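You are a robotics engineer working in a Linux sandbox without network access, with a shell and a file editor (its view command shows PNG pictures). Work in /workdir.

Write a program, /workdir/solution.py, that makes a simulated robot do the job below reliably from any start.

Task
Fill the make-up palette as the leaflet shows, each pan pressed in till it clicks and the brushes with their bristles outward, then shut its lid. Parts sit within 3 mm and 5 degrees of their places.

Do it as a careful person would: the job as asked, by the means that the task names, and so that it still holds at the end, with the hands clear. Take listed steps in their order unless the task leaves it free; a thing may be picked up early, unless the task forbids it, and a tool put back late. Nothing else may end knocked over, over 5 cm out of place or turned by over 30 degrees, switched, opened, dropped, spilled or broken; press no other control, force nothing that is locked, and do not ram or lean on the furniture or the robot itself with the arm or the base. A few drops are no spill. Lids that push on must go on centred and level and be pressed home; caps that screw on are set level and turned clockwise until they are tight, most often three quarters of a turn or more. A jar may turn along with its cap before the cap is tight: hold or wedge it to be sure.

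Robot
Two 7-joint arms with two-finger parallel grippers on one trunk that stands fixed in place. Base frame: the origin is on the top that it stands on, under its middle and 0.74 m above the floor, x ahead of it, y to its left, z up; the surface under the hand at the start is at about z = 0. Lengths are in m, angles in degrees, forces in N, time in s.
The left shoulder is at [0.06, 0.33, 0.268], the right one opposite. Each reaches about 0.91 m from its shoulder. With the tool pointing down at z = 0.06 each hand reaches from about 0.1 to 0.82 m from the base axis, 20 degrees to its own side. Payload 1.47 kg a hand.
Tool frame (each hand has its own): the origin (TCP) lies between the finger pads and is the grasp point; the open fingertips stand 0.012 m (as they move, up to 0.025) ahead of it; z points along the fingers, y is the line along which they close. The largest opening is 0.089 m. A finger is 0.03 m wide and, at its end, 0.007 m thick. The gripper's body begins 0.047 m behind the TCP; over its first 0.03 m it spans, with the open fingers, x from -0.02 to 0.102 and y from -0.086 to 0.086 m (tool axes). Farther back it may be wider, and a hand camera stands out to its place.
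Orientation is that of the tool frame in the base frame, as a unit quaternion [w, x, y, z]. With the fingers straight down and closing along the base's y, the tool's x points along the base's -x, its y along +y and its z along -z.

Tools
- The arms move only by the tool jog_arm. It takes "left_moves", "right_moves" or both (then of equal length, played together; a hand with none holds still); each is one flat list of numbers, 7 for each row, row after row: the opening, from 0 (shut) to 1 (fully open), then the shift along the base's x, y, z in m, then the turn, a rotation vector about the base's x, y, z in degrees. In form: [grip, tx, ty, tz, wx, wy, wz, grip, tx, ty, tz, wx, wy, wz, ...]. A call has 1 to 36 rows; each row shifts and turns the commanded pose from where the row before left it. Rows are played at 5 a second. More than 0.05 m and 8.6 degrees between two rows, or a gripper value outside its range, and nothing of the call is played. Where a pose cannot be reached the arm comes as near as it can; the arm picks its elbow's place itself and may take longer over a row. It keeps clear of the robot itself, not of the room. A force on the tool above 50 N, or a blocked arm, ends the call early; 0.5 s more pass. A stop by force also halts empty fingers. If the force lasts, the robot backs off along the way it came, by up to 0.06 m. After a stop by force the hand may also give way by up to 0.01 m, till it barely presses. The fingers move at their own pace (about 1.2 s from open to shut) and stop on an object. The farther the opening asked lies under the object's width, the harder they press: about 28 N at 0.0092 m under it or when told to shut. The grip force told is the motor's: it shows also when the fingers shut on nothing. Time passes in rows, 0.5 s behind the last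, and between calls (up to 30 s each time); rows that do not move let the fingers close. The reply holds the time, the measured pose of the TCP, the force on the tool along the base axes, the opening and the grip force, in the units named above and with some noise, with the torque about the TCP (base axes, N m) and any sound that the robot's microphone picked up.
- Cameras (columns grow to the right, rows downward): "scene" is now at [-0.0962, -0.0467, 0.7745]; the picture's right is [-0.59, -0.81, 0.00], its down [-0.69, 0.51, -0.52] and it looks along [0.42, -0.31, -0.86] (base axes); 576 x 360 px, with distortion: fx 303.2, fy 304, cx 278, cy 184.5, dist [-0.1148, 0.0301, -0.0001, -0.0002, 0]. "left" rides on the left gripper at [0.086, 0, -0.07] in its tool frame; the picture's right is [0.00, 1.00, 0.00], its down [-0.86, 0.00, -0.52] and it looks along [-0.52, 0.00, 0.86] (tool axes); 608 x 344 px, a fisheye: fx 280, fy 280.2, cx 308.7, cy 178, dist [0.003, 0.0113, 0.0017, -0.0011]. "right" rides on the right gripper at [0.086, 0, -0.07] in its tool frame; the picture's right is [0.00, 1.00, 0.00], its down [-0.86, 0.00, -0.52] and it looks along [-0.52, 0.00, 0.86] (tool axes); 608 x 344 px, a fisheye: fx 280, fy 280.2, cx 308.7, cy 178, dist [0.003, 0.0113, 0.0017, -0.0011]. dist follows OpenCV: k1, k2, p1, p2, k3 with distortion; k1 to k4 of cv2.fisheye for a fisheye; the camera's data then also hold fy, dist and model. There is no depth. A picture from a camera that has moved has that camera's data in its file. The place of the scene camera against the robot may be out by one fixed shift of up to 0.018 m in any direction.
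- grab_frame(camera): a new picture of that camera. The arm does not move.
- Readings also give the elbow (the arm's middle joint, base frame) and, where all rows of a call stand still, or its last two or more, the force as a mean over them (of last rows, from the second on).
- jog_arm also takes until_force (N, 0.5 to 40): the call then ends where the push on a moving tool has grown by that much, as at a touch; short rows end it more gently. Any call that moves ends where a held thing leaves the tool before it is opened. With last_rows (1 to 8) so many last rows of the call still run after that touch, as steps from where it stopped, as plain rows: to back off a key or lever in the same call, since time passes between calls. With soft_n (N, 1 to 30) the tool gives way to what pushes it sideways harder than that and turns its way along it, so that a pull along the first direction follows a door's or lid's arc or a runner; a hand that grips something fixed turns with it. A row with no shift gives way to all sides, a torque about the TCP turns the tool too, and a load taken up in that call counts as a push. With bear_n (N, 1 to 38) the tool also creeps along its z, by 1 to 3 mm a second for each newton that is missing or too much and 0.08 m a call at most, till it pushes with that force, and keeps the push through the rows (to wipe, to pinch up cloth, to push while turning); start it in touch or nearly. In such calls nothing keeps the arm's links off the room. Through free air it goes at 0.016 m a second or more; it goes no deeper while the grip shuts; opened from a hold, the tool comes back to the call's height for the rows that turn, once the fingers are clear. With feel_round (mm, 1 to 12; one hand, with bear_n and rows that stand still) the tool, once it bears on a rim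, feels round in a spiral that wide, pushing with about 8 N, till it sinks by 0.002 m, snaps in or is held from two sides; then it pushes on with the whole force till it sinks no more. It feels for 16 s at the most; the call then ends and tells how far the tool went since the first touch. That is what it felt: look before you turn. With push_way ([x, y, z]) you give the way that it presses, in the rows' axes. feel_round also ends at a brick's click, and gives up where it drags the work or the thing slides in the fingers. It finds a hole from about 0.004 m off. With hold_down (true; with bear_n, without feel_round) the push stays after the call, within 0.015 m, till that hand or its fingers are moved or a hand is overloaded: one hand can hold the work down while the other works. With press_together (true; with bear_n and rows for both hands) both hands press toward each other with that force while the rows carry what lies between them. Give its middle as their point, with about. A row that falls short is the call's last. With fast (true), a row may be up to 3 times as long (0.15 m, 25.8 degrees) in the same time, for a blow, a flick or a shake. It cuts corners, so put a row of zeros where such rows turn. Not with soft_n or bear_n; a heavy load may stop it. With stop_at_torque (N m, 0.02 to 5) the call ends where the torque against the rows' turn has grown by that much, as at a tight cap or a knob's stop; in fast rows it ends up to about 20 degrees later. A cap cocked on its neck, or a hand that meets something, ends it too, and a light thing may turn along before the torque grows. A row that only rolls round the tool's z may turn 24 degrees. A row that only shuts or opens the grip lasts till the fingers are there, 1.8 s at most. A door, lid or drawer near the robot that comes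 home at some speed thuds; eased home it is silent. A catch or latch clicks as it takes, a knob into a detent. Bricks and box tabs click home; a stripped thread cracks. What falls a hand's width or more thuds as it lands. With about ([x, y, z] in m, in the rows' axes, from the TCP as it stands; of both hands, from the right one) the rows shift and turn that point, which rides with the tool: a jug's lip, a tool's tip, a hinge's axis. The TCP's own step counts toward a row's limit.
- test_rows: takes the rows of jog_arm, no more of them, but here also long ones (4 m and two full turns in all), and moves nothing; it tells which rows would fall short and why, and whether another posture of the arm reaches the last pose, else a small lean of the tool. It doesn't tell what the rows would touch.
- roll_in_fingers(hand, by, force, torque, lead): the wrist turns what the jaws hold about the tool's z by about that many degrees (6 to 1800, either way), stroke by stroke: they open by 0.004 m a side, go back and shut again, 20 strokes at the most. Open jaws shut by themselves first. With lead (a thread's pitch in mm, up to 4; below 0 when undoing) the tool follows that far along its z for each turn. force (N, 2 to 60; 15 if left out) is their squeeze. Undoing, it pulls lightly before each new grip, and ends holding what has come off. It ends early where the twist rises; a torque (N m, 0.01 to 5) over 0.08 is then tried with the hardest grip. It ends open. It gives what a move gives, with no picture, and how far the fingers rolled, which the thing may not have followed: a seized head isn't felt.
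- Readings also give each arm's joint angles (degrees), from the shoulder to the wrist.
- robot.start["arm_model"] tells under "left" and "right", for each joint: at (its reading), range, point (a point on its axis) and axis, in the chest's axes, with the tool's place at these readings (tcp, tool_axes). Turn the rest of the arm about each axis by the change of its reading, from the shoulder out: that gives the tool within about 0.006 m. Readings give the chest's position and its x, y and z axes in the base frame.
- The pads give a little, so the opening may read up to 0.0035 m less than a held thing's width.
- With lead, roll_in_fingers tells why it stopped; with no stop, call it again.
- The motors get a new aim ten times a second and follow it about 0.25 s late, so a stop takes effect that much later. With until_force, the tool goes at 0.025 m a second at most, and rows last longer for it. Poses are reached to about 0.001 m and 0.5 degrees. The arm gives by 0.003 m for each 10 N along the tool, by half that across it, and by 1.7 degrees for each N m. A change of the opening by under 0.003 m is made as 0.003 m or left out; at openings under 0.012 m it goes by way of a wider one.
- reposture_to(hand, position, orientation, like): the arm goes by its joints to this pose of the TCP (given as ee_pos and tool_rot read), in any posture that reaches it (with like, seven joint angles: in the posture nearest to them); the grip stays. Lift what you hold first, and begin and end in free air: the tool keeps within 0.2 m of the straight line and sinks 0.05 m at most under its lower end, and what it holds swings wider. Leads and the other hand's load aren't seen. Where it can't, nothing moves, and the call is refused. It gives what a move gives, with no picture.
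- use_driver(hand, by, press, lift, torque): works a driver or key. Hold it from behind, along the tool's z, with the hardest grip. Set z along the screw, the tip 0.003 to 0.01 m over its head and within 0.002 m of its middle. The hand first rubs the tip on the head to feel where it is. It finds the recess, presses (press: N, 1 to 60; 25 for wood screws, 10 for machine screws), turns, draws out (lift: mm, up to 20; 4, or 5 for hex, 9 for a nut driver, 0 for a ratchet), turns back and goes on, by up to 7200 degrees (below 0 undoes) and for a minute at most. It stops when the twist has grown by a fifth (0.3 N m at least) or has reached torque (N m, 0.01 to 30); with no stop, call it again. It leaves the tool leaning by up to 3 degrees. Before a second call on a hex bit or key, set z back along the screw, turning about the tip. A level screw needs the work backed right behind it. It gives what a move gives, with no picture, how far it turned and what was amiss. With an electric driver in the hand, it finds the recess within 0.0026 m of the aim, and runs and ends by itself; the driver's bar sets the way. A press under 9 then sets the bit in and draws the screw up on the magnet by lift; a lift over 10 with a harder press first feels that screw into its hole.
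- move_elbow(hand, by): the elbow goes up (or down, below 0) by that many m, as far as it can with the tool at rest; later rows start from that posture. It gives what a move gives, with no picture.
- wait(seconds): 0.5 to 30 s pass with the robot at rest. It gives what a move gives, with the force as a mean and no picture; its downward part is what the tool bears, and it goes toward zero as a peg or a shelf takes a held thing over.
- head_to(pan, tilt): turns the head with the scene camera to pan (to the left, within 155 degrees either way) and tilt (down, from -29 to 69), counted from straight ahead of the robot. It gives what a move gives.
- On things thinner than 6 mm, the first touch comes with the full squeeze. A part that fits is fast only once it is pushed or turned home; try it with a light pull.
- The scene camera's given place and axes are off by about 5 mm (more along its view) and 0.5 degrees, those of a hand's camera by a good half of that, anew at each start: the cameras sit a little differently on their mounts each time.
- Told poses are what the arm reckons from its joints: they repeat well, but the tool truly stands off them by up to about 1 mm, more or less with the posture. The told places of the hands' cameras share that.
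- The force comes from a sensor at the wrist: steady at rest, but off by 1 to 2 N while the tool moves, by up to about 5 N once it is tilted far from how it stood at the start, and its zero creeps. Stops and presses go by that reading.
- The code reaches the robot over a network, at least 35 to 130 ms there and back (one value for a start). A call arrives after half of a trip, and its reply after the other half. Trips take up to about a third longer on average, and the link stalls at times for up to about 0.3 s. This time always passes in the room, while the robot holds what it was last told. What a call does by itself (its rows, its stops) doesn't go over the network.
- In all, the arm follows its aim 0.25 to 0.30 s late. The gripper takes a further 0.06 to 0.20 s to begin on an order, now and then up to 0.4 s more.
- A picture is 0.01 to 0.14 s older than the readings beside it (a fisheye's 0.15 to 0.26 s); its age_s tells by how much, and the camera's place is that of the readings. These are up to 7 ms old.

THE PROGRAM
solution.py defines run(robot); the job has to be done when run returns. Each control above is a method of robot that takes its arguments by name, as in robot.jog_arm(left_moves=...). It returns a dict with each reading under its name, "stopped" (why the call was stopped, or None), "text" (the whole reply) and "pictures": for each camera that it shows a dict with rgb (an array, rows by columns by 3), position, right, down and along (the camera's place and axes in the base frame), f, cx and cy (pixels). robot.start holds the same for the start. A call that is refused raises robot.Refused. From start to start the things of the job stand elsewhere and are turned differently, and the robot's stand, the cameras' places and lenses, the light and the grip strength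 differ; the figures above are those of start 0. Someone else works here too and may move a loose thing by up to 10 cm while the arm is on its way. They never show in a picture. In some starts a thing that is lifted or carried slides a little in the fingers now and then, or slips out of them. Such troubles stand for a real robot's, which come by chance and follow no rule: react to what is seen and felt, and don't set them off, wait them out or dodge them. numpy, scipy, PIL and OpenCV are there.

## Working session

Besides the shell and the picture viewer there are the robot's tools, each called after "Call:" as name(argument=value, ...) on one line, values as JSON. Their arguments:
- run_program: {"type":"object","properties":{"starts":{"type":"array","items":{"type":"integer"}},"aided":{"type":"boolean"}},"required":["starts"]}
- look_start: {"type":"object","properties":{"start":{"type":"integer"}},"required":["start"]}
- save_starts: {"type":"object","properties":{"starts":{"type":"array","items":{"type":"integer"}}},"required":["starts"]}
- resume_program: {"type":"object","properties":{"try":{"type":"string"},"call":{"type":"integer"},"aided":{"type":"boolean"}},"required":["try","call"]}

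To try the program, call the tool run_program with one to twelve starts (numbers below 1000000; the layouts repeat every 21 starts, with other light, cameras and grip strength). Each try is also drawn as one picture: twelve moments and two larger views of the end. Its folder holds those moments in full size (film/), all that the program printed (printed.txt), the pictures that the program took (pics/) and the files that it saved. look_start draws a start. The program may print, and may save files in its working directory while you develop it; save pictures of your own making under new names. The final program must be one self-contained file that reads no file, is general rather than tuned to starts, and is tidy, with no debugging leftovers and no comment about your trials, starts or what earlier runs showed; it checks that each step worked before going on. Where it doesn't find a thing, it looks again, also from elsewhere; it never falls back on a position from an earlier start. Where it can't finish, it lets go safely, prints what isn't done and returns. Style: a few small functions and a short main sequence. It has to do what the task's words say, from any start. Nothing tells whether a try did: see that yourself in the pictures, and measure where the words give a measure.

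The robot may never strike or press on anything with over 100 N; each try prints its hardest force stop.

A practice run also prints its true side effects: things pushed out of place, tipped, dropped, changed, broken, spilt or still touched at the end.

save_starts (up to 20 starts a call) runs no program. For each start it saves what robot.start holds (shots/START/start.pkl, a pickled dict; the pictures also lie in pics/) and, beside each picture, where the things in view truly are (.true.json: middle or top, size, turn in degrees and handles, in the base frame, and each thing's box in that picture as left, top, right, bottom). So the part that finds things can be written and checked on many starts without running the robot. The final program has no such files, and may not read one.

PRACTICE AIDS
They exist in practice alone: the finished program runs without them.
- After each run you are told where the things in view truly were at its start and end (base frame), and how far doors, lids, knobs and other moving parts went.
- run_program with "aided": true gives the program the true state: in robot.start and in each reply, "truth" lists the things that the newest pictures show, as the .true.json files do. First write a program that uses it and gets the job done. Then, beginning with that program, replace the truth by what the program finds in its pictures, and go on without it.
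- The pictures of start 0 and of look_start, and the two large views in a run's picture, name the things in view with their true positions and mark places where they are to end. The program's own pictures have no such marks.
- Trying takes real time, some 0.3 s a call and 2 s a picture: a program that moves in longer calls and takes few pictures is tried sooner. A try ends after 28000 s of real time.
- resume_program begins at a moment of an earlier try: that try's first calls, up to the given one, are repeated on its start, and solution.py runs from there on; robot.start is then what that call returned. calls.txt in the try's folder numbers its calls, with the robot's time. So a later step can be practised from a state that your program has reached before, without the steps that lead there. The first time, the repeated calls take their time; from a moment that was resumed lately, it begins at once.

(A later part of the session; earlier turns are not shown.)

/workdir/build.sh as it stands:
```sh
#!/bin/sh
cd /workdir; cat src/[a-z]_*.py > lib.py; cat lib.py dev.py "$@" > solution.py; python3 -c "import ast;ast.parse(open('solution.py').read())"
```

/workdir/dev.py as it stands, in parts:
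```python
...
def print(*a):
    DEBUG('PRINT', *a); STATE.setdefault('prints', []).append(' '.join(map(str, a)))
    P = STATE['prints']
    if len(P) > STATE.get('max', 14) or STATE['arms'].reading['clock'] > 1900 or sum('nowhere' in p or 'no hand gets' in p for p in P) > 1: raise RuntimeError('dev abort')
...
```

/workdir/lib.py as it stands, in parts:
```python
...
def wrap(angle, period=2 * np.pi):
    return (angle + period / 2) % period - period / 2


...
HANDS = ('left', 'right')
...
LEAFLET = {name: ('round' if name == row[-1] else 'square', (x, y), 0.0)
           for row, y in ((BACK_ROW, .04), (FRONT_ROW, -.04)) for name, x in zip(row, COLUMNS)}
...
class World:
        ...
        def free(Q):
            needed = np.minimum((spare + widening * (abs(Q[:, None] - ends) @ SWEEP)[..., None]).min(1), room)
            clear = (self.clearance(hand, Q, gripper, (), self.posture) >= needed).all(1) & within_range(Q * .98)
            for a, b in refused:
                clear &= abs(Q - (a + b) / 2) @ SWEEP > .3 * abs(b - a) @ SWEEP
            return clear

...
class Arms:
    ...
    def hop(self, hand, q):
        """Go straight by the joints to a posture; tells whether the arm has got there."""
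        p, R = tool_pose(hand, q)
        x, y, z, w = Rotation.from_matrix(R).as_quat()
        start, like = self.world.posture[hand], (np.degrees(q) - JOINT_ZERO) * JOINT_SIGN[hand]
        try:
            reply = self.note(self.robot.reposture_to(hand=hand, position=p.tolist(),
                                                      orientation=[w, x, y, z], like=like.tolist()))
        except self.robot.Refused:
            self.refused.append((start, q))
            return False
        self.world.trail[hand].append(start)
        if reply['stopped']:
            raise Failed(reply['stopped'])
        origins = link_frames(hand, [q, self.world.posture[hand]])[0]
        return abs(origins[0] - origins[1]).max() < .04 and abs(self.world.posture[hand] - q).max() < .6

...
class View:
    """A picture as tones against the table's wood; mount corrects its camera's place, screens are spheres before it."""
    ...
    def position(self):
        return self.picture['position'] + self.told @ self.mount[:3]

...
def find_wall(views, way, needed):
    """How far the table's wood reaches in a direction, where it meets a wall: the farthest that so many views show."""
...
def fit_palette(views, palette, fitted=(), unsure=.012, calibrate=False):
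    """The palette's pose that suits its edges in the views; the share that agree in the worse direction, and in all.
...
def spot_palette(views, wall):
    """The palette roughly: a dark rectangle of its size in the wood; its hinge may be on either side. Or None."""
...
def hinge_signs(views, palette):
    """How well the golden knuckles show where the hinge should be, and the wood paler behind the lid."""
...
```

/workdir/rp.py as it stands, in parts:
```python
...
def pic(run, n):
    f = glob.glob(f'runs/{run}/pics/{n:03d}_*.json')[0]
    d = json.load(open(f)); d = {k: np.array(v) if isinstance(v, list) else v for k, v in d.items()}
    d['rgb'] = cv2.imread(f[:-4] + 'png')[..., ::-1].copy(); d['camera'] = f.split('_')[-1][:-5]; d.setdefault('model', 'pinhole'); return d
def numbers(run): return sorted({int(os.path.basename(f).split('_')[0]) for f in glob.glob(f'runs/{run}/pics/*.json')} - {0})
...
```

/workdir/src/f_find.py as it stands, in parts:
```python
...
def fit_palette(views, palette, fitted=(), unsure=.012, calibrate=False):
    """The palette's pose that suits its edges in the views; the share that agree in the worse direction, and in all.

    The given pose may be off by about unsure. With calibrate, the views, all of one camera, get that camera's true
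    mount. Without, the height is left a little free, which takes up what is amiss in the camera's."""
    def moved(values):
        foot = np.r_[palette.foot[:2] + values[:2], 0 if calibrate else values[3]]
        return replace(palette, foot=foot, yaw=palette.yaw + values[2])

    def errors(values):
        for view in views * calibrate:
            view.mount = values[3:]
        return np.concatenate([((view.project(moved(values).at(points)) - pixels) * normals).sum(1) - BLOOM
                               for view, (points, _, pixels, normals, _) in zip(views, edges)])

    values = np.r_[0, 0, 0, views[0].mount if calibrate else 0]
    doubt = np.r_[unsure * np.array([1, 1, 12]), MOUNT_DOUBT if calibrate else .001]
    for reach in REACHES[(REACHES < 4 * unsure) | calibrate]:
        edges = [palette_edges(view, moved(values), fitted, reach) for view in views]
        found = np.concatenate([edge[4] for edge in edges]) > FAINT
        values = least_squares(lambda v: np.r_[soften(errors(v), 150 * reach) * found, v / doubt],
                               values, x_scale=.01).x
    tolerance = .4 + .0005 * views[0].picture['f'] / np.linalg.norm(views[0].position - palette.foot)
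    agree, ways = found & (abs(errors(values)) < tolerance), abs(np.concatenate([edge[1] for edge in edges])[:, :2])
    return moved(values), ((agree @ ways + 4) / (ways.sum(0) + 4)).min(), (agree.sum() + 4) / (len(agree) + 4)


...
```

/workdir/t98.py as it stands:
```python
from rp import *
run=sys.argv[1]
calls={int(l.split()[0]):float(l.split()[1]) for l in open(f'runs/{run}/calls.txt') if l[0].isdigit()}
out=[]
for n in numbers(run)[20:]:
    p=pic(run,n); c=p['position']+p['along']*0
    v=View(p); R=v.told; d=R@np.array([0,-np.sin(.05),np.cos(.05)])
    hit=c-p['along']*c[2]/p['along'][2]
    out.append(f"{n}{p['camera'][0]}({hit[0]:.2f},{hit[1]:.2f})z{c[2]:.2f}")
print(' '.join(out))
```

View /tmp/e.png

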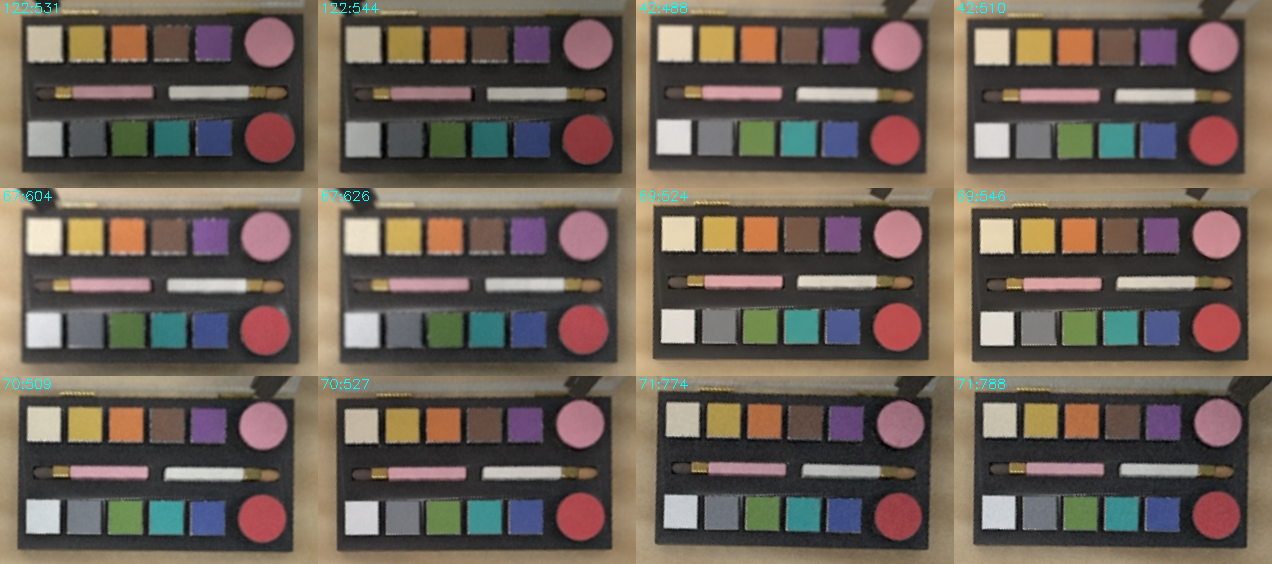

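Call:
run_program(starts=[73,74,75,76,77,78])

```text
start 73: the program ran to its end; ended at 1097 s after 555 calls; force stops 0; side effects: none; picture: runs/048_start73/film.png
truly, at the start (base frame, m): make-up palette middle [0.235, -0.159, 0.007], turned -87.0 degrees; pink eye brush middle [0.126, 0.04, 0.005], turned 178.0 degrees; white eye brush middle [0.257, -0.458, 0.005], turned -44.0 degrees; champagne eye shadow pan middle [0.262, -0.364, 0.006], turned 133.0 degrees; gilt eye shadow pan middle [0.134, 0.109, 0.006], turned 130.0 degrees; copper eye shadow pan middle [0.369, -0.367, 0.006], turned 132.0 degrees; cocoa eye shadow pan middle [0.221, 0.096, 0.006], turned 176.0 degrees; plum eye shadow pan middle [0.309, 0.018, 0.006], turned 83.0 degrees; frost eye shadow pan middle [0.188, -0.375, 0.006], turned -88.0 degrees; slate eye shadow pan middle [0.339, 0.102, 0.006], turned 70.0 degrees; moss eye shadow pan middle [0.059, -0.445, 0.006], turned 174.0 degrees; lagoon eye shadow pan middle [0.084, -0.09, 0.006], turned -70.0 degrees; navy eye shadow pan middle [0.431, 0.185, 0.006], turned 8.0 degrees; petal blush pan middle [0.365, -0.266, 0.006], turned -90.0 degrees; poppy blush pan middle [0.002, -0.108, 0.006], turned -45.0 degrees; make-up palette lid middle [0.365, -0.153, 0.052], turned to 140.0 degrees (shut 0.0, open 140.0)
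truly, at the end (base frame, m): make-up palette middle [0.245, -0.176, 0.007], turned -86.0 degrees; pink eye brush middle [0.241, -0.119, 0.013], turned 95.0 degrees; white eye brush middle [0.249, -0.233, 0.013], turned -86.0 degrees; champagne eye shadow pan middle [0.278, -0.076, 0.014], turned -176.0 degrees; gilt eye shadow pan middle [0.281, -0.111, 0.014], turned 94.0 degrees; copper eye shadow pan middle [0.283, -0.146, 0.014], turned -176.0 degrees; cocoa eye shadow pan middle [0.286, -0.182, 0.014], turned 95.0 degrees; plum eye shadow pan middle [0.289, -0.217, 0.014], turned 94.0 degrees; frost eye shadow pan middle [0.198, -0.082, 0.014], turned 4.0 degrees; slate eye shadow pan middle [0.201, -0.117, 0.014], turned 4.0 degrees; moss eye shadow pan middle [0.204, -0.152, 0.014], turned -86.0 degrees; lagoon eye shadow pan middle [0.206, -0.188, 0.014], turned 4.0 degrees; navy eye shadow pan middle [0.209, -0.223, 0.014], turned -86.0 degrees; petal blush pan middle [0.292, -0.264, 0.014], turned -130.0 degrees; poppy blush pan middle [0.212, -0.27, 0.014], turned 33.0 degrees; lipstick stand plinth middle [0.331, 0.597, 0.01], turned -90.0 degrees
truly, parts that move: make-up palette lid turns from 0 (shut) to 140 (open) degrees: 140 at the start, -0 to 140 on the way, -0 at the end
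the way of the left arm is not clear
The palette is filled and shut.

start 74: the program ran to its end; ended at 5460 s after 2850 calls; force stops 0; side effects: none; picture: runs/048_start74/film.png
truly, at the start (base frame, m): make-up palette middle [0.296, -0.185, 0.007], turned 12.0 degrees; pink eye brush middle [0.177, 0.043, 0.005], turned 6.0 degrees; white eye brush middle [0.056, -0.143, 0.005], turned -88.0 degrees; champagne eye shadow pan middle [0.375, -0.364, 0.006], turned 166.0 degrees; gilt eye shadow pan middle [0.333, -0.049, 0.006], turned -134.0 degrees; copper eye shadow pan middle [0.279, -0.421, 0.006], turned -33.0 degrees; cocoa eye shadow pan middle [0.192, -0.054, 0.006], turned 159.0 degrees; plum eye shadow pan middle [0.411, 0.005, 0.006], turned -156.0 degrees; frost eye shadow pan middle [0.191, -0.426, 0.006], turned 111.0 degrees; slate eye shadow pan middle [0.197, 0.103, 0.006], turned -119.0 degrees; moss eye shadow pan middle [0.262, -0.51, 0.006], turned 0.0 degrees; lagoon eye shadow pan middle [0.418, -0.525, 0.006], turned -112.0 degrees; navy eye shadow pan middle [0.118, -0.03, 0.006], turned -168.0 degrees; petal blush pan middle [0.318, -0.487, 0.006], turned 12.0 degrees; poppy blush pan middle [0.28, 0.062, 0.006], turned -165.0 degrees; make-up palette lid middle [0.27, -0.058, 0.052], turned to 140.0 degrees (shut 0.0, open 140.0)
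truly, at the end (base frame, m): 
truly, parts that move: make-up palette lid turns from 0 (shut) to 140 (open) degrees: 140 at the start, 84.6 to 140 on the way, 140 at the end
alette is not to be seen
the palette is not to be seen
the palette is not to be seen
the palette is not to be seen
the palette is not to be seen
the palette is not to be seen
the palette is not to be seen
the palette is not to be seen
the palette is not to be seen
the palette is not to be seen
the palette is not to be seen
the palette is not to be seen
the palette is not to be seen
the palette is not to be seen
the palette is not to be seen
the palette is not to be seen
the palette is not to be seen
the fingers did not get hold of navy
the palette is not to be seen
the palette is not to be seen
the fingers did not get hold of navy
the fingers did not get hold of navy
the fingers did not get hold of navy
the fingers did not get hold of navy
the palette is not to be seen
the palette is not to be seen
the palette is not to be seen
the palette is not to be seen
the palette is not to be seen
the palette is not to be seen
the palette is not to be seen
the palette is not to be seen
the palette is not to be seen
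poppy does not meet its well
poppy slipped out
the palette is not to be seen
the palette is not to be seen
the palette is not to be seen
the palette is not to be seen
the palette is not to be seen
the palette is not to be seen
the palette is not to be seen
the palette is not to be seen
the palette is not to be seen
the palette is not to be seen
the palette is not to be seen
the palette is not to be seen
the palette is not to be seen
the palette is not to be seen
the palette is not to be seen
the palette is not to be seen
the palette is not to be seen
the palette is not to be seen
the palette is not to be seen
the palette is not to be seen
the palette is not to be seen
the palette is not to be seen
the palette is not to be seen
the palette is not to be seen
the palette is not to be seen
the palette is not to be seen
the palette is not to be seen
the palette is not to be seen
the palette is not to be seen
the palette is not to be seen
the palette is not to be seen
the palette is not to be seen
the palette is not to be seen
the palette is not to be seen
the palette is not to be seen
the palette is not to be seen
the palette is not to be seen
the palette is not to be seen
the palette is not to be seen
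the palette is not to be seen
the palette is not to be seen
the palette is not to be seen
the palette is not to be seen
the palette is not to be seen
the palette is not to be seen
the palette is not to be seen
Not done: navy, poppy, pink brush, shutting the lid.

start 75: the program ran to its end; ended at 848 s after 491 calls; force stops 0; side effects: none; picture: runs/048_start75/film.png
truly, at the start (base frame, m): make-up palette middle [0.263, -0.176, 0.007], turned -90.0 degrees; pink eye brush middle [0.27, 0.049, 0.005], turned -114.0 degrees; white eye brush middle [0.224, -0.411, 0.005], turned -164.0 degrees; champagne eye shadow pan middle [0.373, -0.474, 0.006], turned -38.0 degrees; gilt eye shadow pan middle [0.099, -0.104, 0.006], turned -114.0 degrees; copper eye shadow pan middle [0.113, -0.225, 0.006], turned 9.0 degrees; cocoa eye shadow pan middle [0.157, -0.117, 0.006], turned -89.0 degrees; plum eye shadow pan middle [0.185, 0.056, 0.006], turned 15.0 degrees; frost eye shadow pan middle [0.453, -0.338, 0.006], turned 68.0 degrees; slate eye shadow pan middle [0.188, -0.001, 0.006], turned 49.0 degrees; moss eye shadow pan middle [0.164, -0.518, 0.006], turned 133.0 degrees; lagoon eye shadow pan middle [0.392, -0.363, 0.006], turned 167.0 degrees; navy eye shadow pan middle [0.197, 0.122, 0.006], turned -100.0 degrees; petal blush pan middle [0.065, -0.471, 0.006], turned -86.0 degrees; poppy blush pan middle [0.342, 0.012, 0.006], turned -18.0 degrees; leaflet middle [0.578, -0.084, 0.133], turned -94.0 degrees
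truly, at the end (base frame, m): make-up palette middle [0.273, -0.177, 0.007], turned -88.0 degrees; pink eye brush middle [0.27, -0.121, 0.013], turned 92.0 degrees; white eye brush middle [0.274, -0.234, 0.013], turned -88.0 degrees; champagne eye shadow pan middle [0.31, -0.078, 0.014], turned 2.0 degrees; gilt eye shadow pan middle [0.311, -0.113, 0.014], turned -89.0 degrees; copper eye shadow pan middle [0.312, -0.149, 0.014], turned 91.0 degrees; cocoa eye shadow pan middle [0.313, -0.184, 0.014], turned -88.0 degrees; plum eye shadow pan middle [0.314, -0.22, 0.014], turned 2.0 degrees; frost eye shadow pan middle [0.23, -0.08, 0.014], turned 92.0 degrees; slate eye shadow pan middle [0.231, -0.116, 0.014], turned 2.0 degrees; moss eye shadow pan middle [0.232, -0.151, 0.014], turned -179.0 degrees; lagoon eye shadow pan middle [0.233, -0.187, 0.014], turned -178.0 degrees; navy eye shadow pan middle [0.234, -0.222, 0.014], turned -88.0 degrees; petal blush pan middle [0.315, -0.267, 0.014], turned 60.0 degrees; poppy blush pan middle [0.235, -0.269, 0.014], turned -43.0 degrees; violet tester lipstick middle [0.221, 0.756, 0.043], turned -90.0 degrees
truly, parts that move: make-up palette lid turns from 0 (shut) to 140 (open) degrees: 140 at the start, -0 to 140 on the way, -0 at the end
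petal slipped out
pink brush slipped out
The palette is filled and shut.

start 76: the program ran to its end; ended at 807 s after 472 calls; force stops 0; side effects: none; picture: runs/048_start76/film.png
truly, at the start (base frame, m): make-up palette middle [0.286, -0.197, 0.007], turned -84.0 degrees; pink eye brush middle [0.327, 0.021, 0.005], turned -175.0 degrees; white eye brush middle [0.306, -0.509, 0.005], turned -99.0 degrees; champagne eye shadow pan middle [0.329, -0.414, 0.006], turned 114.0 degrees; gilt eye shadow pan middle [0.115, 0.166, 0.006], turned -108.0 degrees; copper eye shadow pan middle [0.061, -0.195, 0.006], turned 111.0 degrees; cocoa eye shadow pan middle [0.481, 0.015, 0.006], turned 5.0 degrees; plum eye shadow pan middle [0.172, 0.098, 0.006], turned 85.0 degrees; frost eye shadow pan middle [0.245, -0.504, 0.006], turned -111.0 degrees; slate eye shadow pan middle [0.059, -0.083, 0.006], turned -105.0 degrees; moss eye shadow pan middle [0.455, -0.359, 0.006], turned -104.0 degrees; lagoon eye shadow pan middle [0.161, -0.368, 0.006], turned 31.0 degrees; navy eye shadow pan middle [0.17, -0.184, 0.006], turned 148.0 degrees; petal blush pan middle [0.158, -0.528, 0.006], turned 70.0 degrees; poppy blush pan middle [0.24, 0.061, 0.006], turned -179.0 degrees; make-up palette lid middle [0.415, -0.185, 0.052], turned to 140.0 degrees (shut 0.0, open 140.0)
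truly, at the end (base frame, m): make-up palette middle [0.29, -0.189, 0.007], turned -82.0 degrees; pink eye brush middle [0.282, -0.133, 0.013], turned 98.0 degrees; white eye brush middle [0.298, -0.247, 0.013], turned -82.0 degrees; champagne eye shadow pan middle [0.317, -0.087, 0.014], turned -172.0 degrees; gilt eye shadow pan middle [0.322, -0.122, 0.014], turned 8.0 degrees; copper eye shadow pan middle [0.326, -0.157, 0.014], turned -172.0 degrees; cocoa eye shadow pan middle [0.331, -0.192, 0.014], turned 8.0 degrees; plum eye shadow pan middle [0.336, -0.227, 0.014], turned 8.0 degrees; frost eye shadow pan middle [0.238, -0.097, 0.014], turned 8.0 degrees; slate eye shadow pan middle [0.242, -0.133, 0.014], turned -172.0 degrees; moss eye shadow pan middle [0.247, -0.168, 0.014], turned -83.0 degrees; lagoon eye shadow pan middle [0.252, -0.203, 0.014], turned 98.0 degrees; navy eye shadow pan middle [0.257, -0.238, 0.014], turned 97.0 degrees; petal blush pan middle [0.342, -0.274, 0.014], turned 92.0 degrees; poppy blush pan middle [0.263, -0.285, 0.014], turned 159.0 degrees; violet tester lipstick middle [0.221, 0.756, 0.043], turned -90.0 degrees
truly, parts that move: make-up palette lid turns from 0 (shut) to 140 (open) degrees: 140 at the start, -0 to 140 on the way, -0 at the end
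the right arm found no way
the right arm found no way
the right arm found no way
moss slipped out
The palette is filled and shut.

start 77: the program ran to its end; ended at 976 s after 551 calls; force stops 0; side effects: none; picture: runs/048_start77/film.png
truly, at the start (base frame, m): make-up palette middle [0.284, -0.124, 0.007], turned -92.0 degrees; pink eye brush middle [0.397, 0.005, 0.005], turned -76.0 degrees; white eye brush middle [0.168, -0.318, 0.005], turned -42.0 degrees; champagne eye shadow pan middle [0.138, -0.095, 0.006], turned 49.0 degrees; gilt eye shadow pan middle [0.262, 0.076, 0.006], turned -9.0 degrees; copper eye shadow pan middle [0.252, -0.489, 0.006], turned 51.0 degrees; cocoa eye shadow pan middle [0.26, 0.145, 0.006], turned 4.0 degrees; plum eye shadow pan middle [0.171, -0.028, 0.006], turned 179.0 degrees; frost eye shadow pan middle [0.23, -0.405, 0.006], turned 179.0 degrees; slate eye shadow pan middle [0.077, 0.096, 0.006], turned 92.0 degrees; moss eye shadow pan middle [0.276, -0.43, 0.006], turned 92.0 degrees; lagoon eye shadow pan middle [0.41, -0.241, 0.006], turned -158.0 degrees; navy eye shadow pan middle [0.137, 0.138, 0.006], turned 49.0 degrees; petal blush pan middle [0.423, -0.412, 0.006], turned 10.0 degrees; poppy blush pan middle [0.325, 0.047, 0.006], turned -123.0 degrees; header card middle [0.401, 0.325, 0.104], turned -90.0 degrees
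truly, at the end (base frame, m): make-up palette middle [0.285, -0.123, 0.007], turned -89.0 degrees; pink eye brush middle [0.282, -0.066, 0.013], turned 91.0 degrees; white eye brush middle [0.286, -0.179, 0.013], turned -89.0 degrees; champagne eye shadow pan middle [0.322, -0.024, 0.014], turned 91.0 degrees; gilt eye shadow pan middle [0.323, -0.06, 0.014], turned 1.0 degrees; copper eye shadow pan middle [0.324, -0.095, 0.014], turned 91.0 degrees; cocoa eye shadow pan middle [0.325, -0.131, 0.014], turned 1.0 degrees; plum eye shadow pan middle [0.326, -0.166, 0.014], turned -179.0 degrees; frost eye shadow pan middle [0.242, -0.026, 0.014], turned 1.0 degrees; slate eye shadow pan middle [0.243, -0.062, 0.014], turned 1.0 degrees; moss eye shadow pan middle [0.244, -0.097, 0.014], turned -179.0 degrees; lagoon eye shadow pan middle [0.245, -0.133, 0.014], turned 1.0 degrees; navy eye shadow pan middle [0.246, -0.168, 0.014], turned 91.0 degrees; petal blush pan middle [0.327, -0.213, 0.014], turned 86.0 degrees; poppy blush pan middle [0.247, -0.215, 0.014], turned -152.0 degrees; grey tier bar middle [0.255, 0.6, 0.009], turned -90.0 degrees
truly, parts that move: make-up palette lid turns from 0 (shut) to 140 (open) degrees: 140 at the start, -0 to 140 on the way, -0 at the end
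The palette is filled and shut.

start 78: the simulator could not run this start; take another
```

```bash
cd /workdir; uniq -c runs/048_start74/printed.txt | head -50; python3 t98.py 048_start74 | cut -c1-3000
```

```text
      1 copper slipped out
      1 slate does not meet its well
      1 slate slipped out
      1 the fingers did not get hold of lagoon
      1 navy slipped out
      1 the right arm found no way
      1 the fingers did not get hold of navy
      3 the palette is not to be seen
      1 the fingers did not get hold of navy
     41 the palette is not to be seen
      1 the fingers did not get hold of navy
      2 the palette is not to be seen
      4 the fingers did not get hold of navy
      9 the palette is not to be seen
      1 poppy does not meet its well
      1 poppy slipped out
     46 the palette is not to be seen
      1 Not done: navy, poppy, pink brush, shutting the lid.
105r(0.37,-0.37)z0.20 112r(0.17,-0.17)z0.15 122r(0.20,-0.16)z0.20 127r(0.26,-0.13)z0.28 130r(0.28,-0.25)z0.28 144r(0.26,-0.13)z0.28 148r(0.28,-0.25)z0.28 152r(0.30,-0.08)z0.15 162r(0.36,-0.37)z0.15 174r(0.26,-0.14)z0.28 177r(0.28,-0.25)z0.28 180r(0.36,-0.35)z0.17 187r(0.22,-0.16)z0.12 197r(0.25,-0.15)z0.18 201r(0.26,-0.44)z0.18 211r(0.27,-0.30)z0.25 217r(0.29,-0.40)z0.25 223r(0.36,-0.30)z0.29 229r(0.24,-0.33)z0.29 233r(0.28,-0.37)z0.17 240r(0.28,-0.15)z0.12 249r(0.24,-0.16)z0.18 253r(0.26,-0.13)z0.28 256r(0.29,-0.25)z0.28 268r(0.26,-0.13)z0.28 271r(0.29,-0.25)z0.28 275r(0.18,-0.07)z0.18 285r(0.35,-0.35)z0.17 296r(0.26,-0.14)z0.28 299r(0.28,-0.25)z0.28 302r(0.35,-0.34)z0.18 309r(0.31,-0.15)z0.12 317r(0.28,-0.15)z0.18 324r(0.40,0.00)z0.21 330r(0.30,-0.15)z0.16 340r(0.33,-0.14)z0.21 344r(0.33,-0.50)z0.17 350r(0.37,-0.14)z0.12 359r(0.41,-0.13)z0.18 364r(0.19,-0.43)z0.21 371r(0.22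,-0.28)z0.16 380r(0.21,-0.25)z0.21 389l(0.18,0.11)z0.17 395l(0.26,-0.23)z0.12 404r(0.32,-0.12)z0.28 409r(0.29,-0.25)z0.28 412r(0.21,-0.12)z0.25 415r(0.23,-0.22)z0.25 418r(0.31,-0.18)z0.29 421r(0.19,-0.20)z0.29 435r(0.33,-0.28)z0.25 438r(0.37,-0.39)z0.25 442r(0.41,-0.29)z0.29 446r(0.31,-0.37)z0.29 450r(0.36,-0.33)z0.20 456r(0.22,-0.24)z0.15 465r(0.25,-0.24)z0.20 470r(0.22,-0.51)z0.15 477r(0.28,-0.23)z0.10 486r(0.23,-0.24)z0.16 490r(0.42,-0.57)z0.15 499r(0.41,-0.47)z0.27 505r(0.38,-0.57)z0.15 511r(0.32,-0.23)z0.10 520r(0.27,-0.23)z0.16 526r(0.11,-0.05)z0.20 540l(0.16,0.09)z0.25 545l(0.18,-0.01)z0.25 551l(0.24,0.08)z0.29 556l(0.13,0.06)z0.29 576r(0.34,-0.26)z0.25 581r(0.39,-0.36)z0.25 587r(0.43,-0.27)z0.29 594r(0.33,-0.35)z0.29 608r(0.40,-0.25)z0.25 612r(0.37,-0.36)z0.25 616r(0.44,-0.27)z0.29 621r(0.33,-0.35)z0.29 646l(0.19,0.17)z0.25 650l(0.17,0.06)z0.25 654l(0.23,0.15)z0.29 657l(0.11,0.13)z0.29 664r(0.27,-0.13)z0.28 667r(0.29,-0.25)z0.28 680l(0.14,0.16)z0.25 683l(0.16,0.06)z0.25 687l(0.23,0.15)z0.29 690l(0.11,0.13)z0.29 693l(0.27,-0.13)z0.28 696l(0.29,-0.25)z0.28 700l(0.38,-0.20)z0.32 704l(0.23,-0.17)z0.32 707l(0.14,0.16)z0.25 711l(0.16,0.06)z0.25 715l(0.23,0.15)z0.29 718l(0.11,0.13)z0.29 721l(0.27,-0.14)z0.28 724l(0.29,-0.25)z0.28 728l(0.38,-0.21)z0.32 732l(0.23,-0.17)z0.32 735l(0.14,0.16)z0.25 738l(0.16,0.06)z0.25 742l(0.23,0.15)z0.29 745l(0.11,0.13)z0.29 749l(0.27,-0.14)z0.28 752l(0.29,-0.25)z0.28 756l(0.38,-0.21)z0.32 760l(0.25,-0.23)z0.32 763l(0.14,0.16)z0.25 766l(0.16,0.06)z0.25 770l(0.23,0.15)z0.29 773l(0.11,0.13)z0.29 790l(0.14,0.16)z0.25 793l(0.16,0.06)z0.25 797l(0.23,0.15)z0.29 800l(0.11,0.13)z0.29 811l(0.29,-0.12)z0.28 816l(0.31,-0.24)z0.28 823l(0.39,-0.16)z0.32 829l(0.26,-0.22)z0.32 834l(0.28,-0.13)z0.28 839l(0.31,-0.24)z0.28 845l(0.40,-0.16)z0.32 851l(0.25,-0.20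)z0.32 856l(0.29,-0.13)z0.28 861l(0.31,-0.24)z0.28 868l(0.40,-0.16)z0.32 874l(0.27,-0.22)z0.32 879l(0.28,-0.13)z0.28 884l(0.31,-0.24)z0.28 890l(0.39,-0.16)z0.32 896l(0.25,-0.19)z0.32 901l(0.29,-0.13)z0.28 906l(0.31,-0.24)z0.28 913l(0.40,-0.16)z0.32 919l(0.27,-0.22)z0.32 924l(0.29,-0.13)z0.28 929l(0.31,-0.24
```

View /workdir/runs/048_start74/film.png

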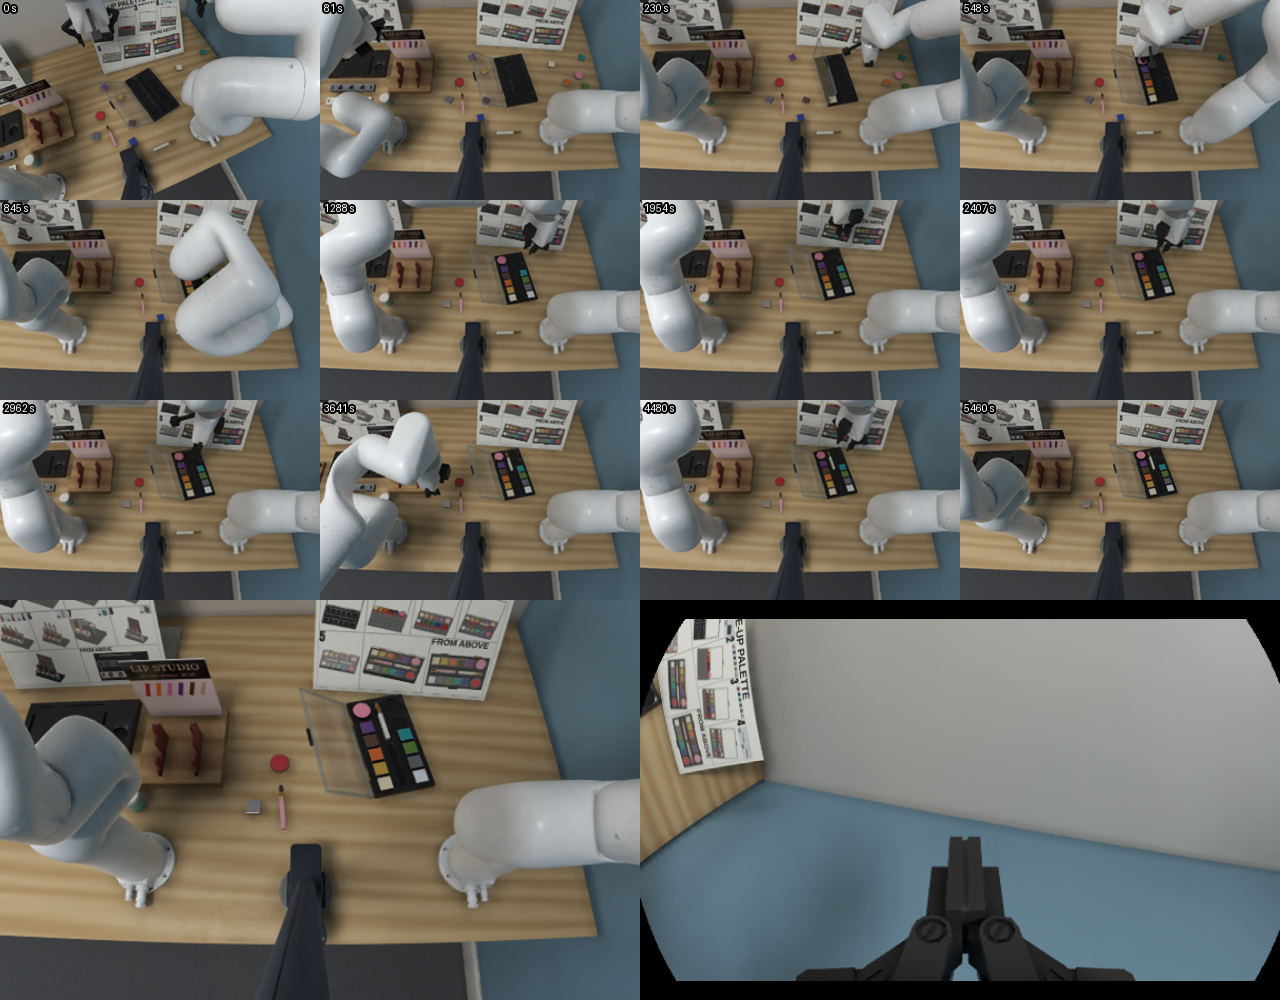

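```bash
cd /workdir; cat > t105.py <<'E'
from rp import *
run='048_start74'
N=numbers(run)[5:24]; V=[]
for n in N:
    p=pic(run,n)
    if p['position'][2]<.215 and len(V)>8: break
    V.append(View(p)); print(n,p['camera'],p['position'].round(2))
V=V[:15]
wall=-find_wall(V[:7],-Y,2); P=spot_palette(V[:7],wall); print('rough',P.foot,np.degrees(P.yaw))
owns={h:[v for v in V if v.picture['camera']==h] for h in HANDS}; free={}; tied={}
for h in HANDS:
    f=fit_palette(owns[h],P,calibrate=True); free[h]=owns[h][0].mount.copy(); print('free',h,f[0].foot.round(4),np.degrees(f[0].yaw).round(1),f[1:],(free[h]*1e3).round(1))
for v in V: v.mount=np.zeros(6)
Q=P
for h,u in zip(sorted(HANDS,key=lambda h:-sum(v.position[2]<.345 for v in owns[h])),(.012,.0005)):
    f=fit_palette(owns[h],Q,unsure=u,calibrate=True); Q=f[0]; tied[h]=owns[h][0].mount.copy(); print('tied',h,Q.foot.round(4),np.degrees(Q.yaw).round(1),f[1:],(tied[h]*1e3).round(1))
Q=max(Q, replace(Q, yaw=Q.yaw + np.pi), key=lambda p: hinge_signs(V, p))
fitted=list(LEAFLET)[:10]
for name,m in (('tied',tied),('free',free)):
  for ns in ((664,667),(693,696),(693,696,700,704),(811,816),(811,816,823,829)):
    W=[View(p:=pic(run,n),m[p['camera']]) for n in ns]; R=spot_palette(W,wall); R.yaw=Q.yaw+wrap(R.yaw-Q.yaw,np.pi)
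    R=fit_palette(W,R)[0]; f=fit_palette(W,R,fitted,.002); print(name,ns,f[0].foot.round(4),np.degrees(f[0].yaw).round(1),np.round(f[1:],2))
ims=[pic(run,n)['rgb'][...,::-1] for n in (395,435,540,551,693,700)]
cv2.imwrite('/tmp/f.png',np.vstack([np.hstack(ims[k:k+2]) for k in (0,2,4)]))
E
python3 t105.py
```

```text
27 right [ 0.07 -0.36  0.42]
32 right [ 0.39 -0.42  0.42]
37 right [ 0.27 -0.21  0.42]
46 left [ 0.11 -0.01  0.42]
53 left [ 0.44 -0.    0.42]
56 left [0.07 0.27 0.42]
63 left [0.25 0.33 0.44]
68 left [ 0.31 -0.27  0.23]
72 left [ 0.31 -0.1   0.23]
77 left [ 0.21 -0.25  0.27]
81 left [ 0.39 -0.21  0.27]
90 right [ 0.35 -0.26  0.23]
93 right [ 0.31 -0.1   0.23]
97 right [ 0.19 -0.16  0.27]
100 right [ 0.38 -0.13  0.27]
rough [ 0.294 -0.188  0.   ] 12.000000000000002
free left [ 0.2949 -0.1884  0.    ] 11.8 (np.float64(0.5220483641536273), np.float64(0.543117744610282)) [ 0.4  4.1 -1.3 -3.1  5.5 -4.5]
free right [ 0.2961 -0.1848  0.    ] 11.7 (np.float64(0.71413390010627), np.float64(0.7825793382849426)) [-0.3  1.4 -4.1 -1.3  4.  -1.3]
tied left [ 0.2949 -0.1884  0.    ] 11.8 (np.float64(0.5220483641536273), np.float64(0.543117744610282)) [ 0.4  4.1 -1.3 -3.1  5.5 -4.5]
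tied right [ 0.2961 -0.185   0.    ] 11.8 (np.float64(0.7077577045696068), np.float64(0.7785280216070223)) [-0.2  1.6 -4.1 -1.   3.9 -1.5]
tied (664, 667) [ 0.3058 -0.1861 -0.0004] 11.2 [0.8  0.85]
tied (693, 696) [ 3.038e-01 -1.893e-01  1.000e-04] 11.1 [0.5  0.64]
tied (693, 696, 700, 704) [ 0.3043 -0.1866  0.004 ] 11.0 [0.46 0.51]
tied (811, 816) [ 3.247e-01 -1.790e-01  2.000e-04] 12.1 [0.48 0.58]
tied (811, 816, 823, 829) [ 0.3248 -0.1766  0.0041] 12.2 [0.45 0.49]
free (664, 667) [ 0.3059 -0.1861 -0.0005] 11.2 [0.79 0.84]
free (693, 696) [ 3.038e-01 -1.893e-01  1.000e-04] 11.1 [0.5  0.64]
free (693, 696, 700, 704) [ 0.3043 -0.1866  0.004 ] 11.0 [0.46 0.51]
free (811, 816) [ 3.247e-01 -1.790e-01  2.000e-04] 12.1 [0.48 0.58]
free (811, 816, 823, 829) [ 0.3248 -0.1766  0.0041] 12.2 [0.45 0.49]
```

View /tmp/f.png

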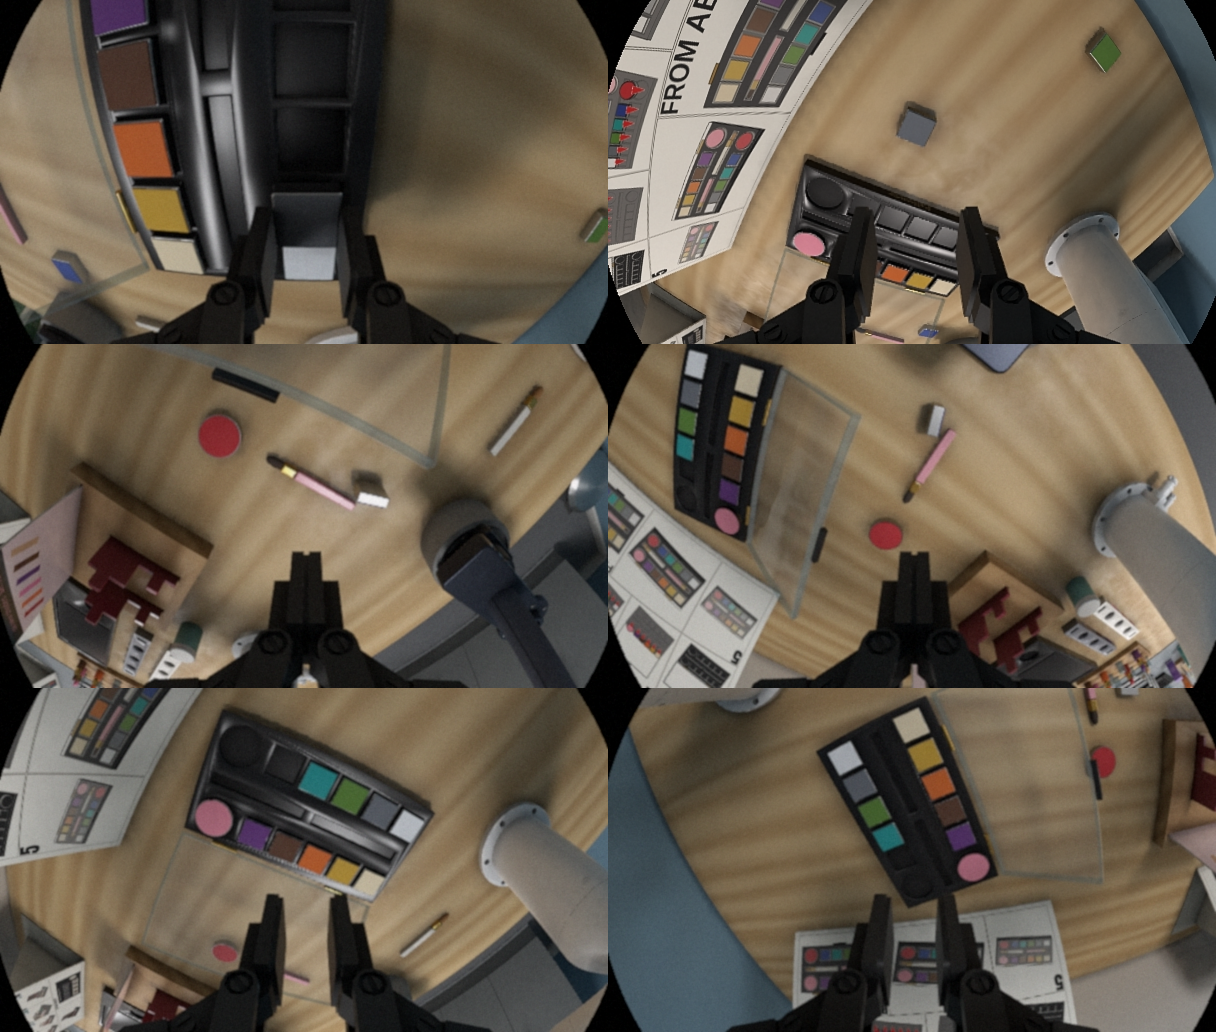

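```bash
cd /workdir; for r in runs/04[124578]_start*; do echo -n "$(basename $r | cut -c10-):$(grep -E '^[0-9]' $r/calls.txt 2>/dev/null| tail -1 | cut -d' ' -f2) "; done; echo
sed -i 's/REACHES\[(REACHES < 4 \* unsure) | calibrate\]/REACHES[REACHES < 4 * unsure]/' src/f_find.py; ./build.sh; cp final_v5.py solution.py
cat > t106.py <<'E'
from rp import *
import multiprocessing as mp
def one(d):
    run=os.path.basename(d)
    N=numbers(run)[5:24]; V=[]
    for n in N:
        p=pic(run,n)
        if p['position'][2]<.215 and len(V)>8: break
        V.append(View(p))
    V=V[:15]
    wall=-find_wall(V[:7],-Y,2); P=spot_palette(V[:7],wall); fits={}
    owns={h:[v for v in V if v.picture['camera']==h] for h in HANDS}
    for h in HANDS:
        fits[h]=(fit_palette(owns[h],P,calibrate=True),owns[h][0].mount.copy())
    lead=max(HANDS,key=lambda h:fits[h][0][1]*sum(v.position[2]<.345 for v in owns[h])); o=HANDS[lead=='left']; Q=fits[lead][0][0]
    out=f"{run[9:]:4s} lead {lead[0]} {fits[lead][0][1]:.2f} other {fits[o][0][1]:.2f} d {((fits[o][0][0].foot-Q.foot)[:2]*1e3).round(1)}"
    for u in (.0025,.0015,.001):
        for v in owns[o]: v.mount=np.zeros(6)
        f=fit_palette(owns[o],Q,unsure=u,calibrate=True)
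        out+=f" | {f[1]:.2f} d{((f[0].foot-Q.foot)[:2]*1e3).round(1)} dm {abs(owns[o][0].mount-fits[o][1])[:3].max()*1e3:.1f}"
    return out
with mp.Pool(2) as p:
    for s in p.imap(one,['runs/048_start74','runs/045_start80']+[d for d in sorted(glob.glob('runs/04[4578]_start*')) if d[-2:] not in ('74','78','80')]): print(s,flush=True)
E
OMP_NUM_THREADS=1 timeout 150 python3 t106.py
```

```text
46:1059.9 48:1006.1 50:1175.4 52:1034.7 53:950.5 54:794.1 55:832.1 56:987.9 58:905.1 60:836.6 61:782.6 63:968.6 57:900.9 59:2176.5 68:1205.3 72:1287.2 83:1189.1 85:1072.5 101:993.7 104:1101.4 106:1101.5 65:856.1 66:865.2 80:1115.6 122:924.5 42:868.2 67:999.4 69:894.9 70:911.0 71:1379.9 73:1096.8 74:5459.7 75:848.0 76:806.6 77:976.0 78: 
74   lead r 0.71 other 0.52 d [-1.3 -3.5] | 0.72 d[-1.2 -0.3] dm 3.1 | 0.72 d[-1.2 -0.3] dm 3.1 | 0.77 d[-1.2 -0.4] dm 2.7
80   lead r 0.86 other 0.86 d [-2.3 -3.8] | 0.86 d[-2.  -3.4] dm 0.5 | 0.86 d[-1.3 -2.4] dm 1.5 | 0.85 d[-0.6 -1.1] dm 2.3
57   lead r 0.73 other 0.69 d [ 0.5 -1.7] | 0.70 d[ 0.5 -1.7] dm 0.0 | 0.70 d[ 0.5 -1.7] dm 0.1 | 0.70 d[ 0.5 -1.7] dm 0.1
59   lead r 0.89 other 0.82 d [ 1.1 -0.6] | 0.82 d[ 0.9 -0.6] dm 0.2 | 0.83 d[ 0.8 -0.5] dm 0.3 | 0.66 d[-0. -2.] dm 2.6
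68   lead r 0.85 other 0.88 d [-1.  -0.3] | 0.88 d[-0.8 -0.2] dm 0.2 | 0.88 d[-0.6 -0.1] dm 0.5 | 0.88 d[-0.4 -0.1] dm 0.7
72   lead l 0.84 other 0.77 d [-0.4 -0.1] | 0.77 d[-0.4 -0.1] dm 0.0 | 0.77 d[-0.4 -0.1] dm 0.3 | 0.76 d[-0.4 -0.1] dm 0.3
83   lead r 0.79 other 0.77 d [-0.8 -0.1] | 0.76 d[-0.8 -0.1] dm 0.0 | 0.77 d[-0.8 -0.1] dm 0.0 | 0.77 d[-0.8 -0.1] dm 0.0
85   lead r 0.81 other 0.78 d [ 0.3 -0.5] | 0.79 d[ 0.3 -0.5] dm 0.0 | 0.79 d[ 0.3 -0.5] dm 0.0 | 0.78 d[ 0.3 -0.5] dm 0.0
101  lead r 0.87 other 0.87 d [-0.9 -1.4] | 0.87 d[-0.8 -1.3] dm 0.1 | 0.87 d[-0.8 -1.3] dm 0.1 | 0.87 d[-0.6 -1.2] dm 0.3
104  lead l 0.90 other 0.88 d [-0.4 -0.2] | 0.88 d[-0.4 -0.2] dm 0.0 | 0.88 d[-0.4 -0.2] dm 0.0 | 0.88 d[-0.4 -0.2] dm 0.0
106  lead l 0.83 other 0.81 d [-0.5 -0.2] | 0.81 d[-0.5 -0.2] dm 0.0 | 0.81 d[-0.5 -0.2] dm 0.0 | 0.81 d[-0.5 -0.2] dm 0.0
65   lead l 0.85 other 0.83 d [0.2 0.7] | 0.83 d[0.2 0.7] dm 0.0 | 0.83 d[0.2 0.7] dm 0.0 | 0.83 d[0.2 0.7] dm 0.0
66   lead l 0.87 other 0.77 d [-0.7  0.1] | 0.77 d[-0.7  0.1] dm 0.0 | 0.77 d[-0.7  0.1] dm 0.0 | 0.78 d[-0.7  0.1] dm 0.0
122  lead r 0.92 other 0.87 d [-0.3 -0. ] | 0.87 d[-0.3 -0. ] dm 0.1 | 0.87 d[-0.3 -0. ] dm 0.1 | 0.87 d[-0.2  0. ] dm 0.2
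42   lead l 0.85 other 0.78 d [0.7 0.7] | 0.77 d[0.7 0.7] dm 0.0 | 0.78 d[0.7 0.7] dm 0.0 | 0.77 d[0.7 0.7] dm 0.0
67   lead r 0.87 other 0.83 d [ 0.2 -1.2] | 0.84 d[ 0.2 -1.2] dm 0.0 | 0.84 d[ 0.2 -1.2] dm 0.0 | 0.83 d[ 0.2 -1.1] dm 0.1
69   lead l 0.90 other 0.86 d [0.1 0.1] | 0.86 d[0.1 0.1] dm 0.0 | 0.86 d[0.1 0.1] dm 0.0 | 0.86 d[0.1 0.1] dm 0.0
70   lead r 0.85 other 0.85 d [-0.  -0.1] | 0.85 d[-0.  -0.1] dm 0.0 | 0.85 d[-0.  -0.1] dm 0.0 | 0.85 d[-0.  -0.1] dm 0.0
71   lead l 0.89 other 0.83 d [1.  0.5] | 0.83 d[1.  0.5] dm 0.0 | 0.83 d[1.  0.5] dm 0.0 | 0.83 d[0.9 0.5] dm 0.2
73   lead l 0.88 other 0.84 d [-0.4  0.2] | 0.84 d[-0.4  0.2] dm 0.0 | 0.84 d[-0.4  0.2] dm 0.0 | 0.84 d[-0.4  0.2] dm 0.0
75   lead r 0.84 other 0.83 d [-0.4 -0.7] | 0.83 d[-0.4 -0.7] dm 0.0 | 0.83 d[-0.4 -0.7] dm 0.0 | 0.50 d[ 0.7 -0.8] dm 9.4
76   lead r 0.86 other 0.83 d [-0.4 -0.6] | 0.82 d[-0.4 -0.6] dm 0.0 | 0.83 d[-0.4 -0.6] dm 0.0 | 0.83 d[-0.4 -0.6] dm 0.0
77   lead r 0.87 other 0.87 d [-0.1  0.3] | 0.87 d[-0.1  0.3] dm 0.0 | 0.87 d[-0.1  0.3] dm 0.0 | 0.87 d[-0.1  0.3] dm 0.0
```

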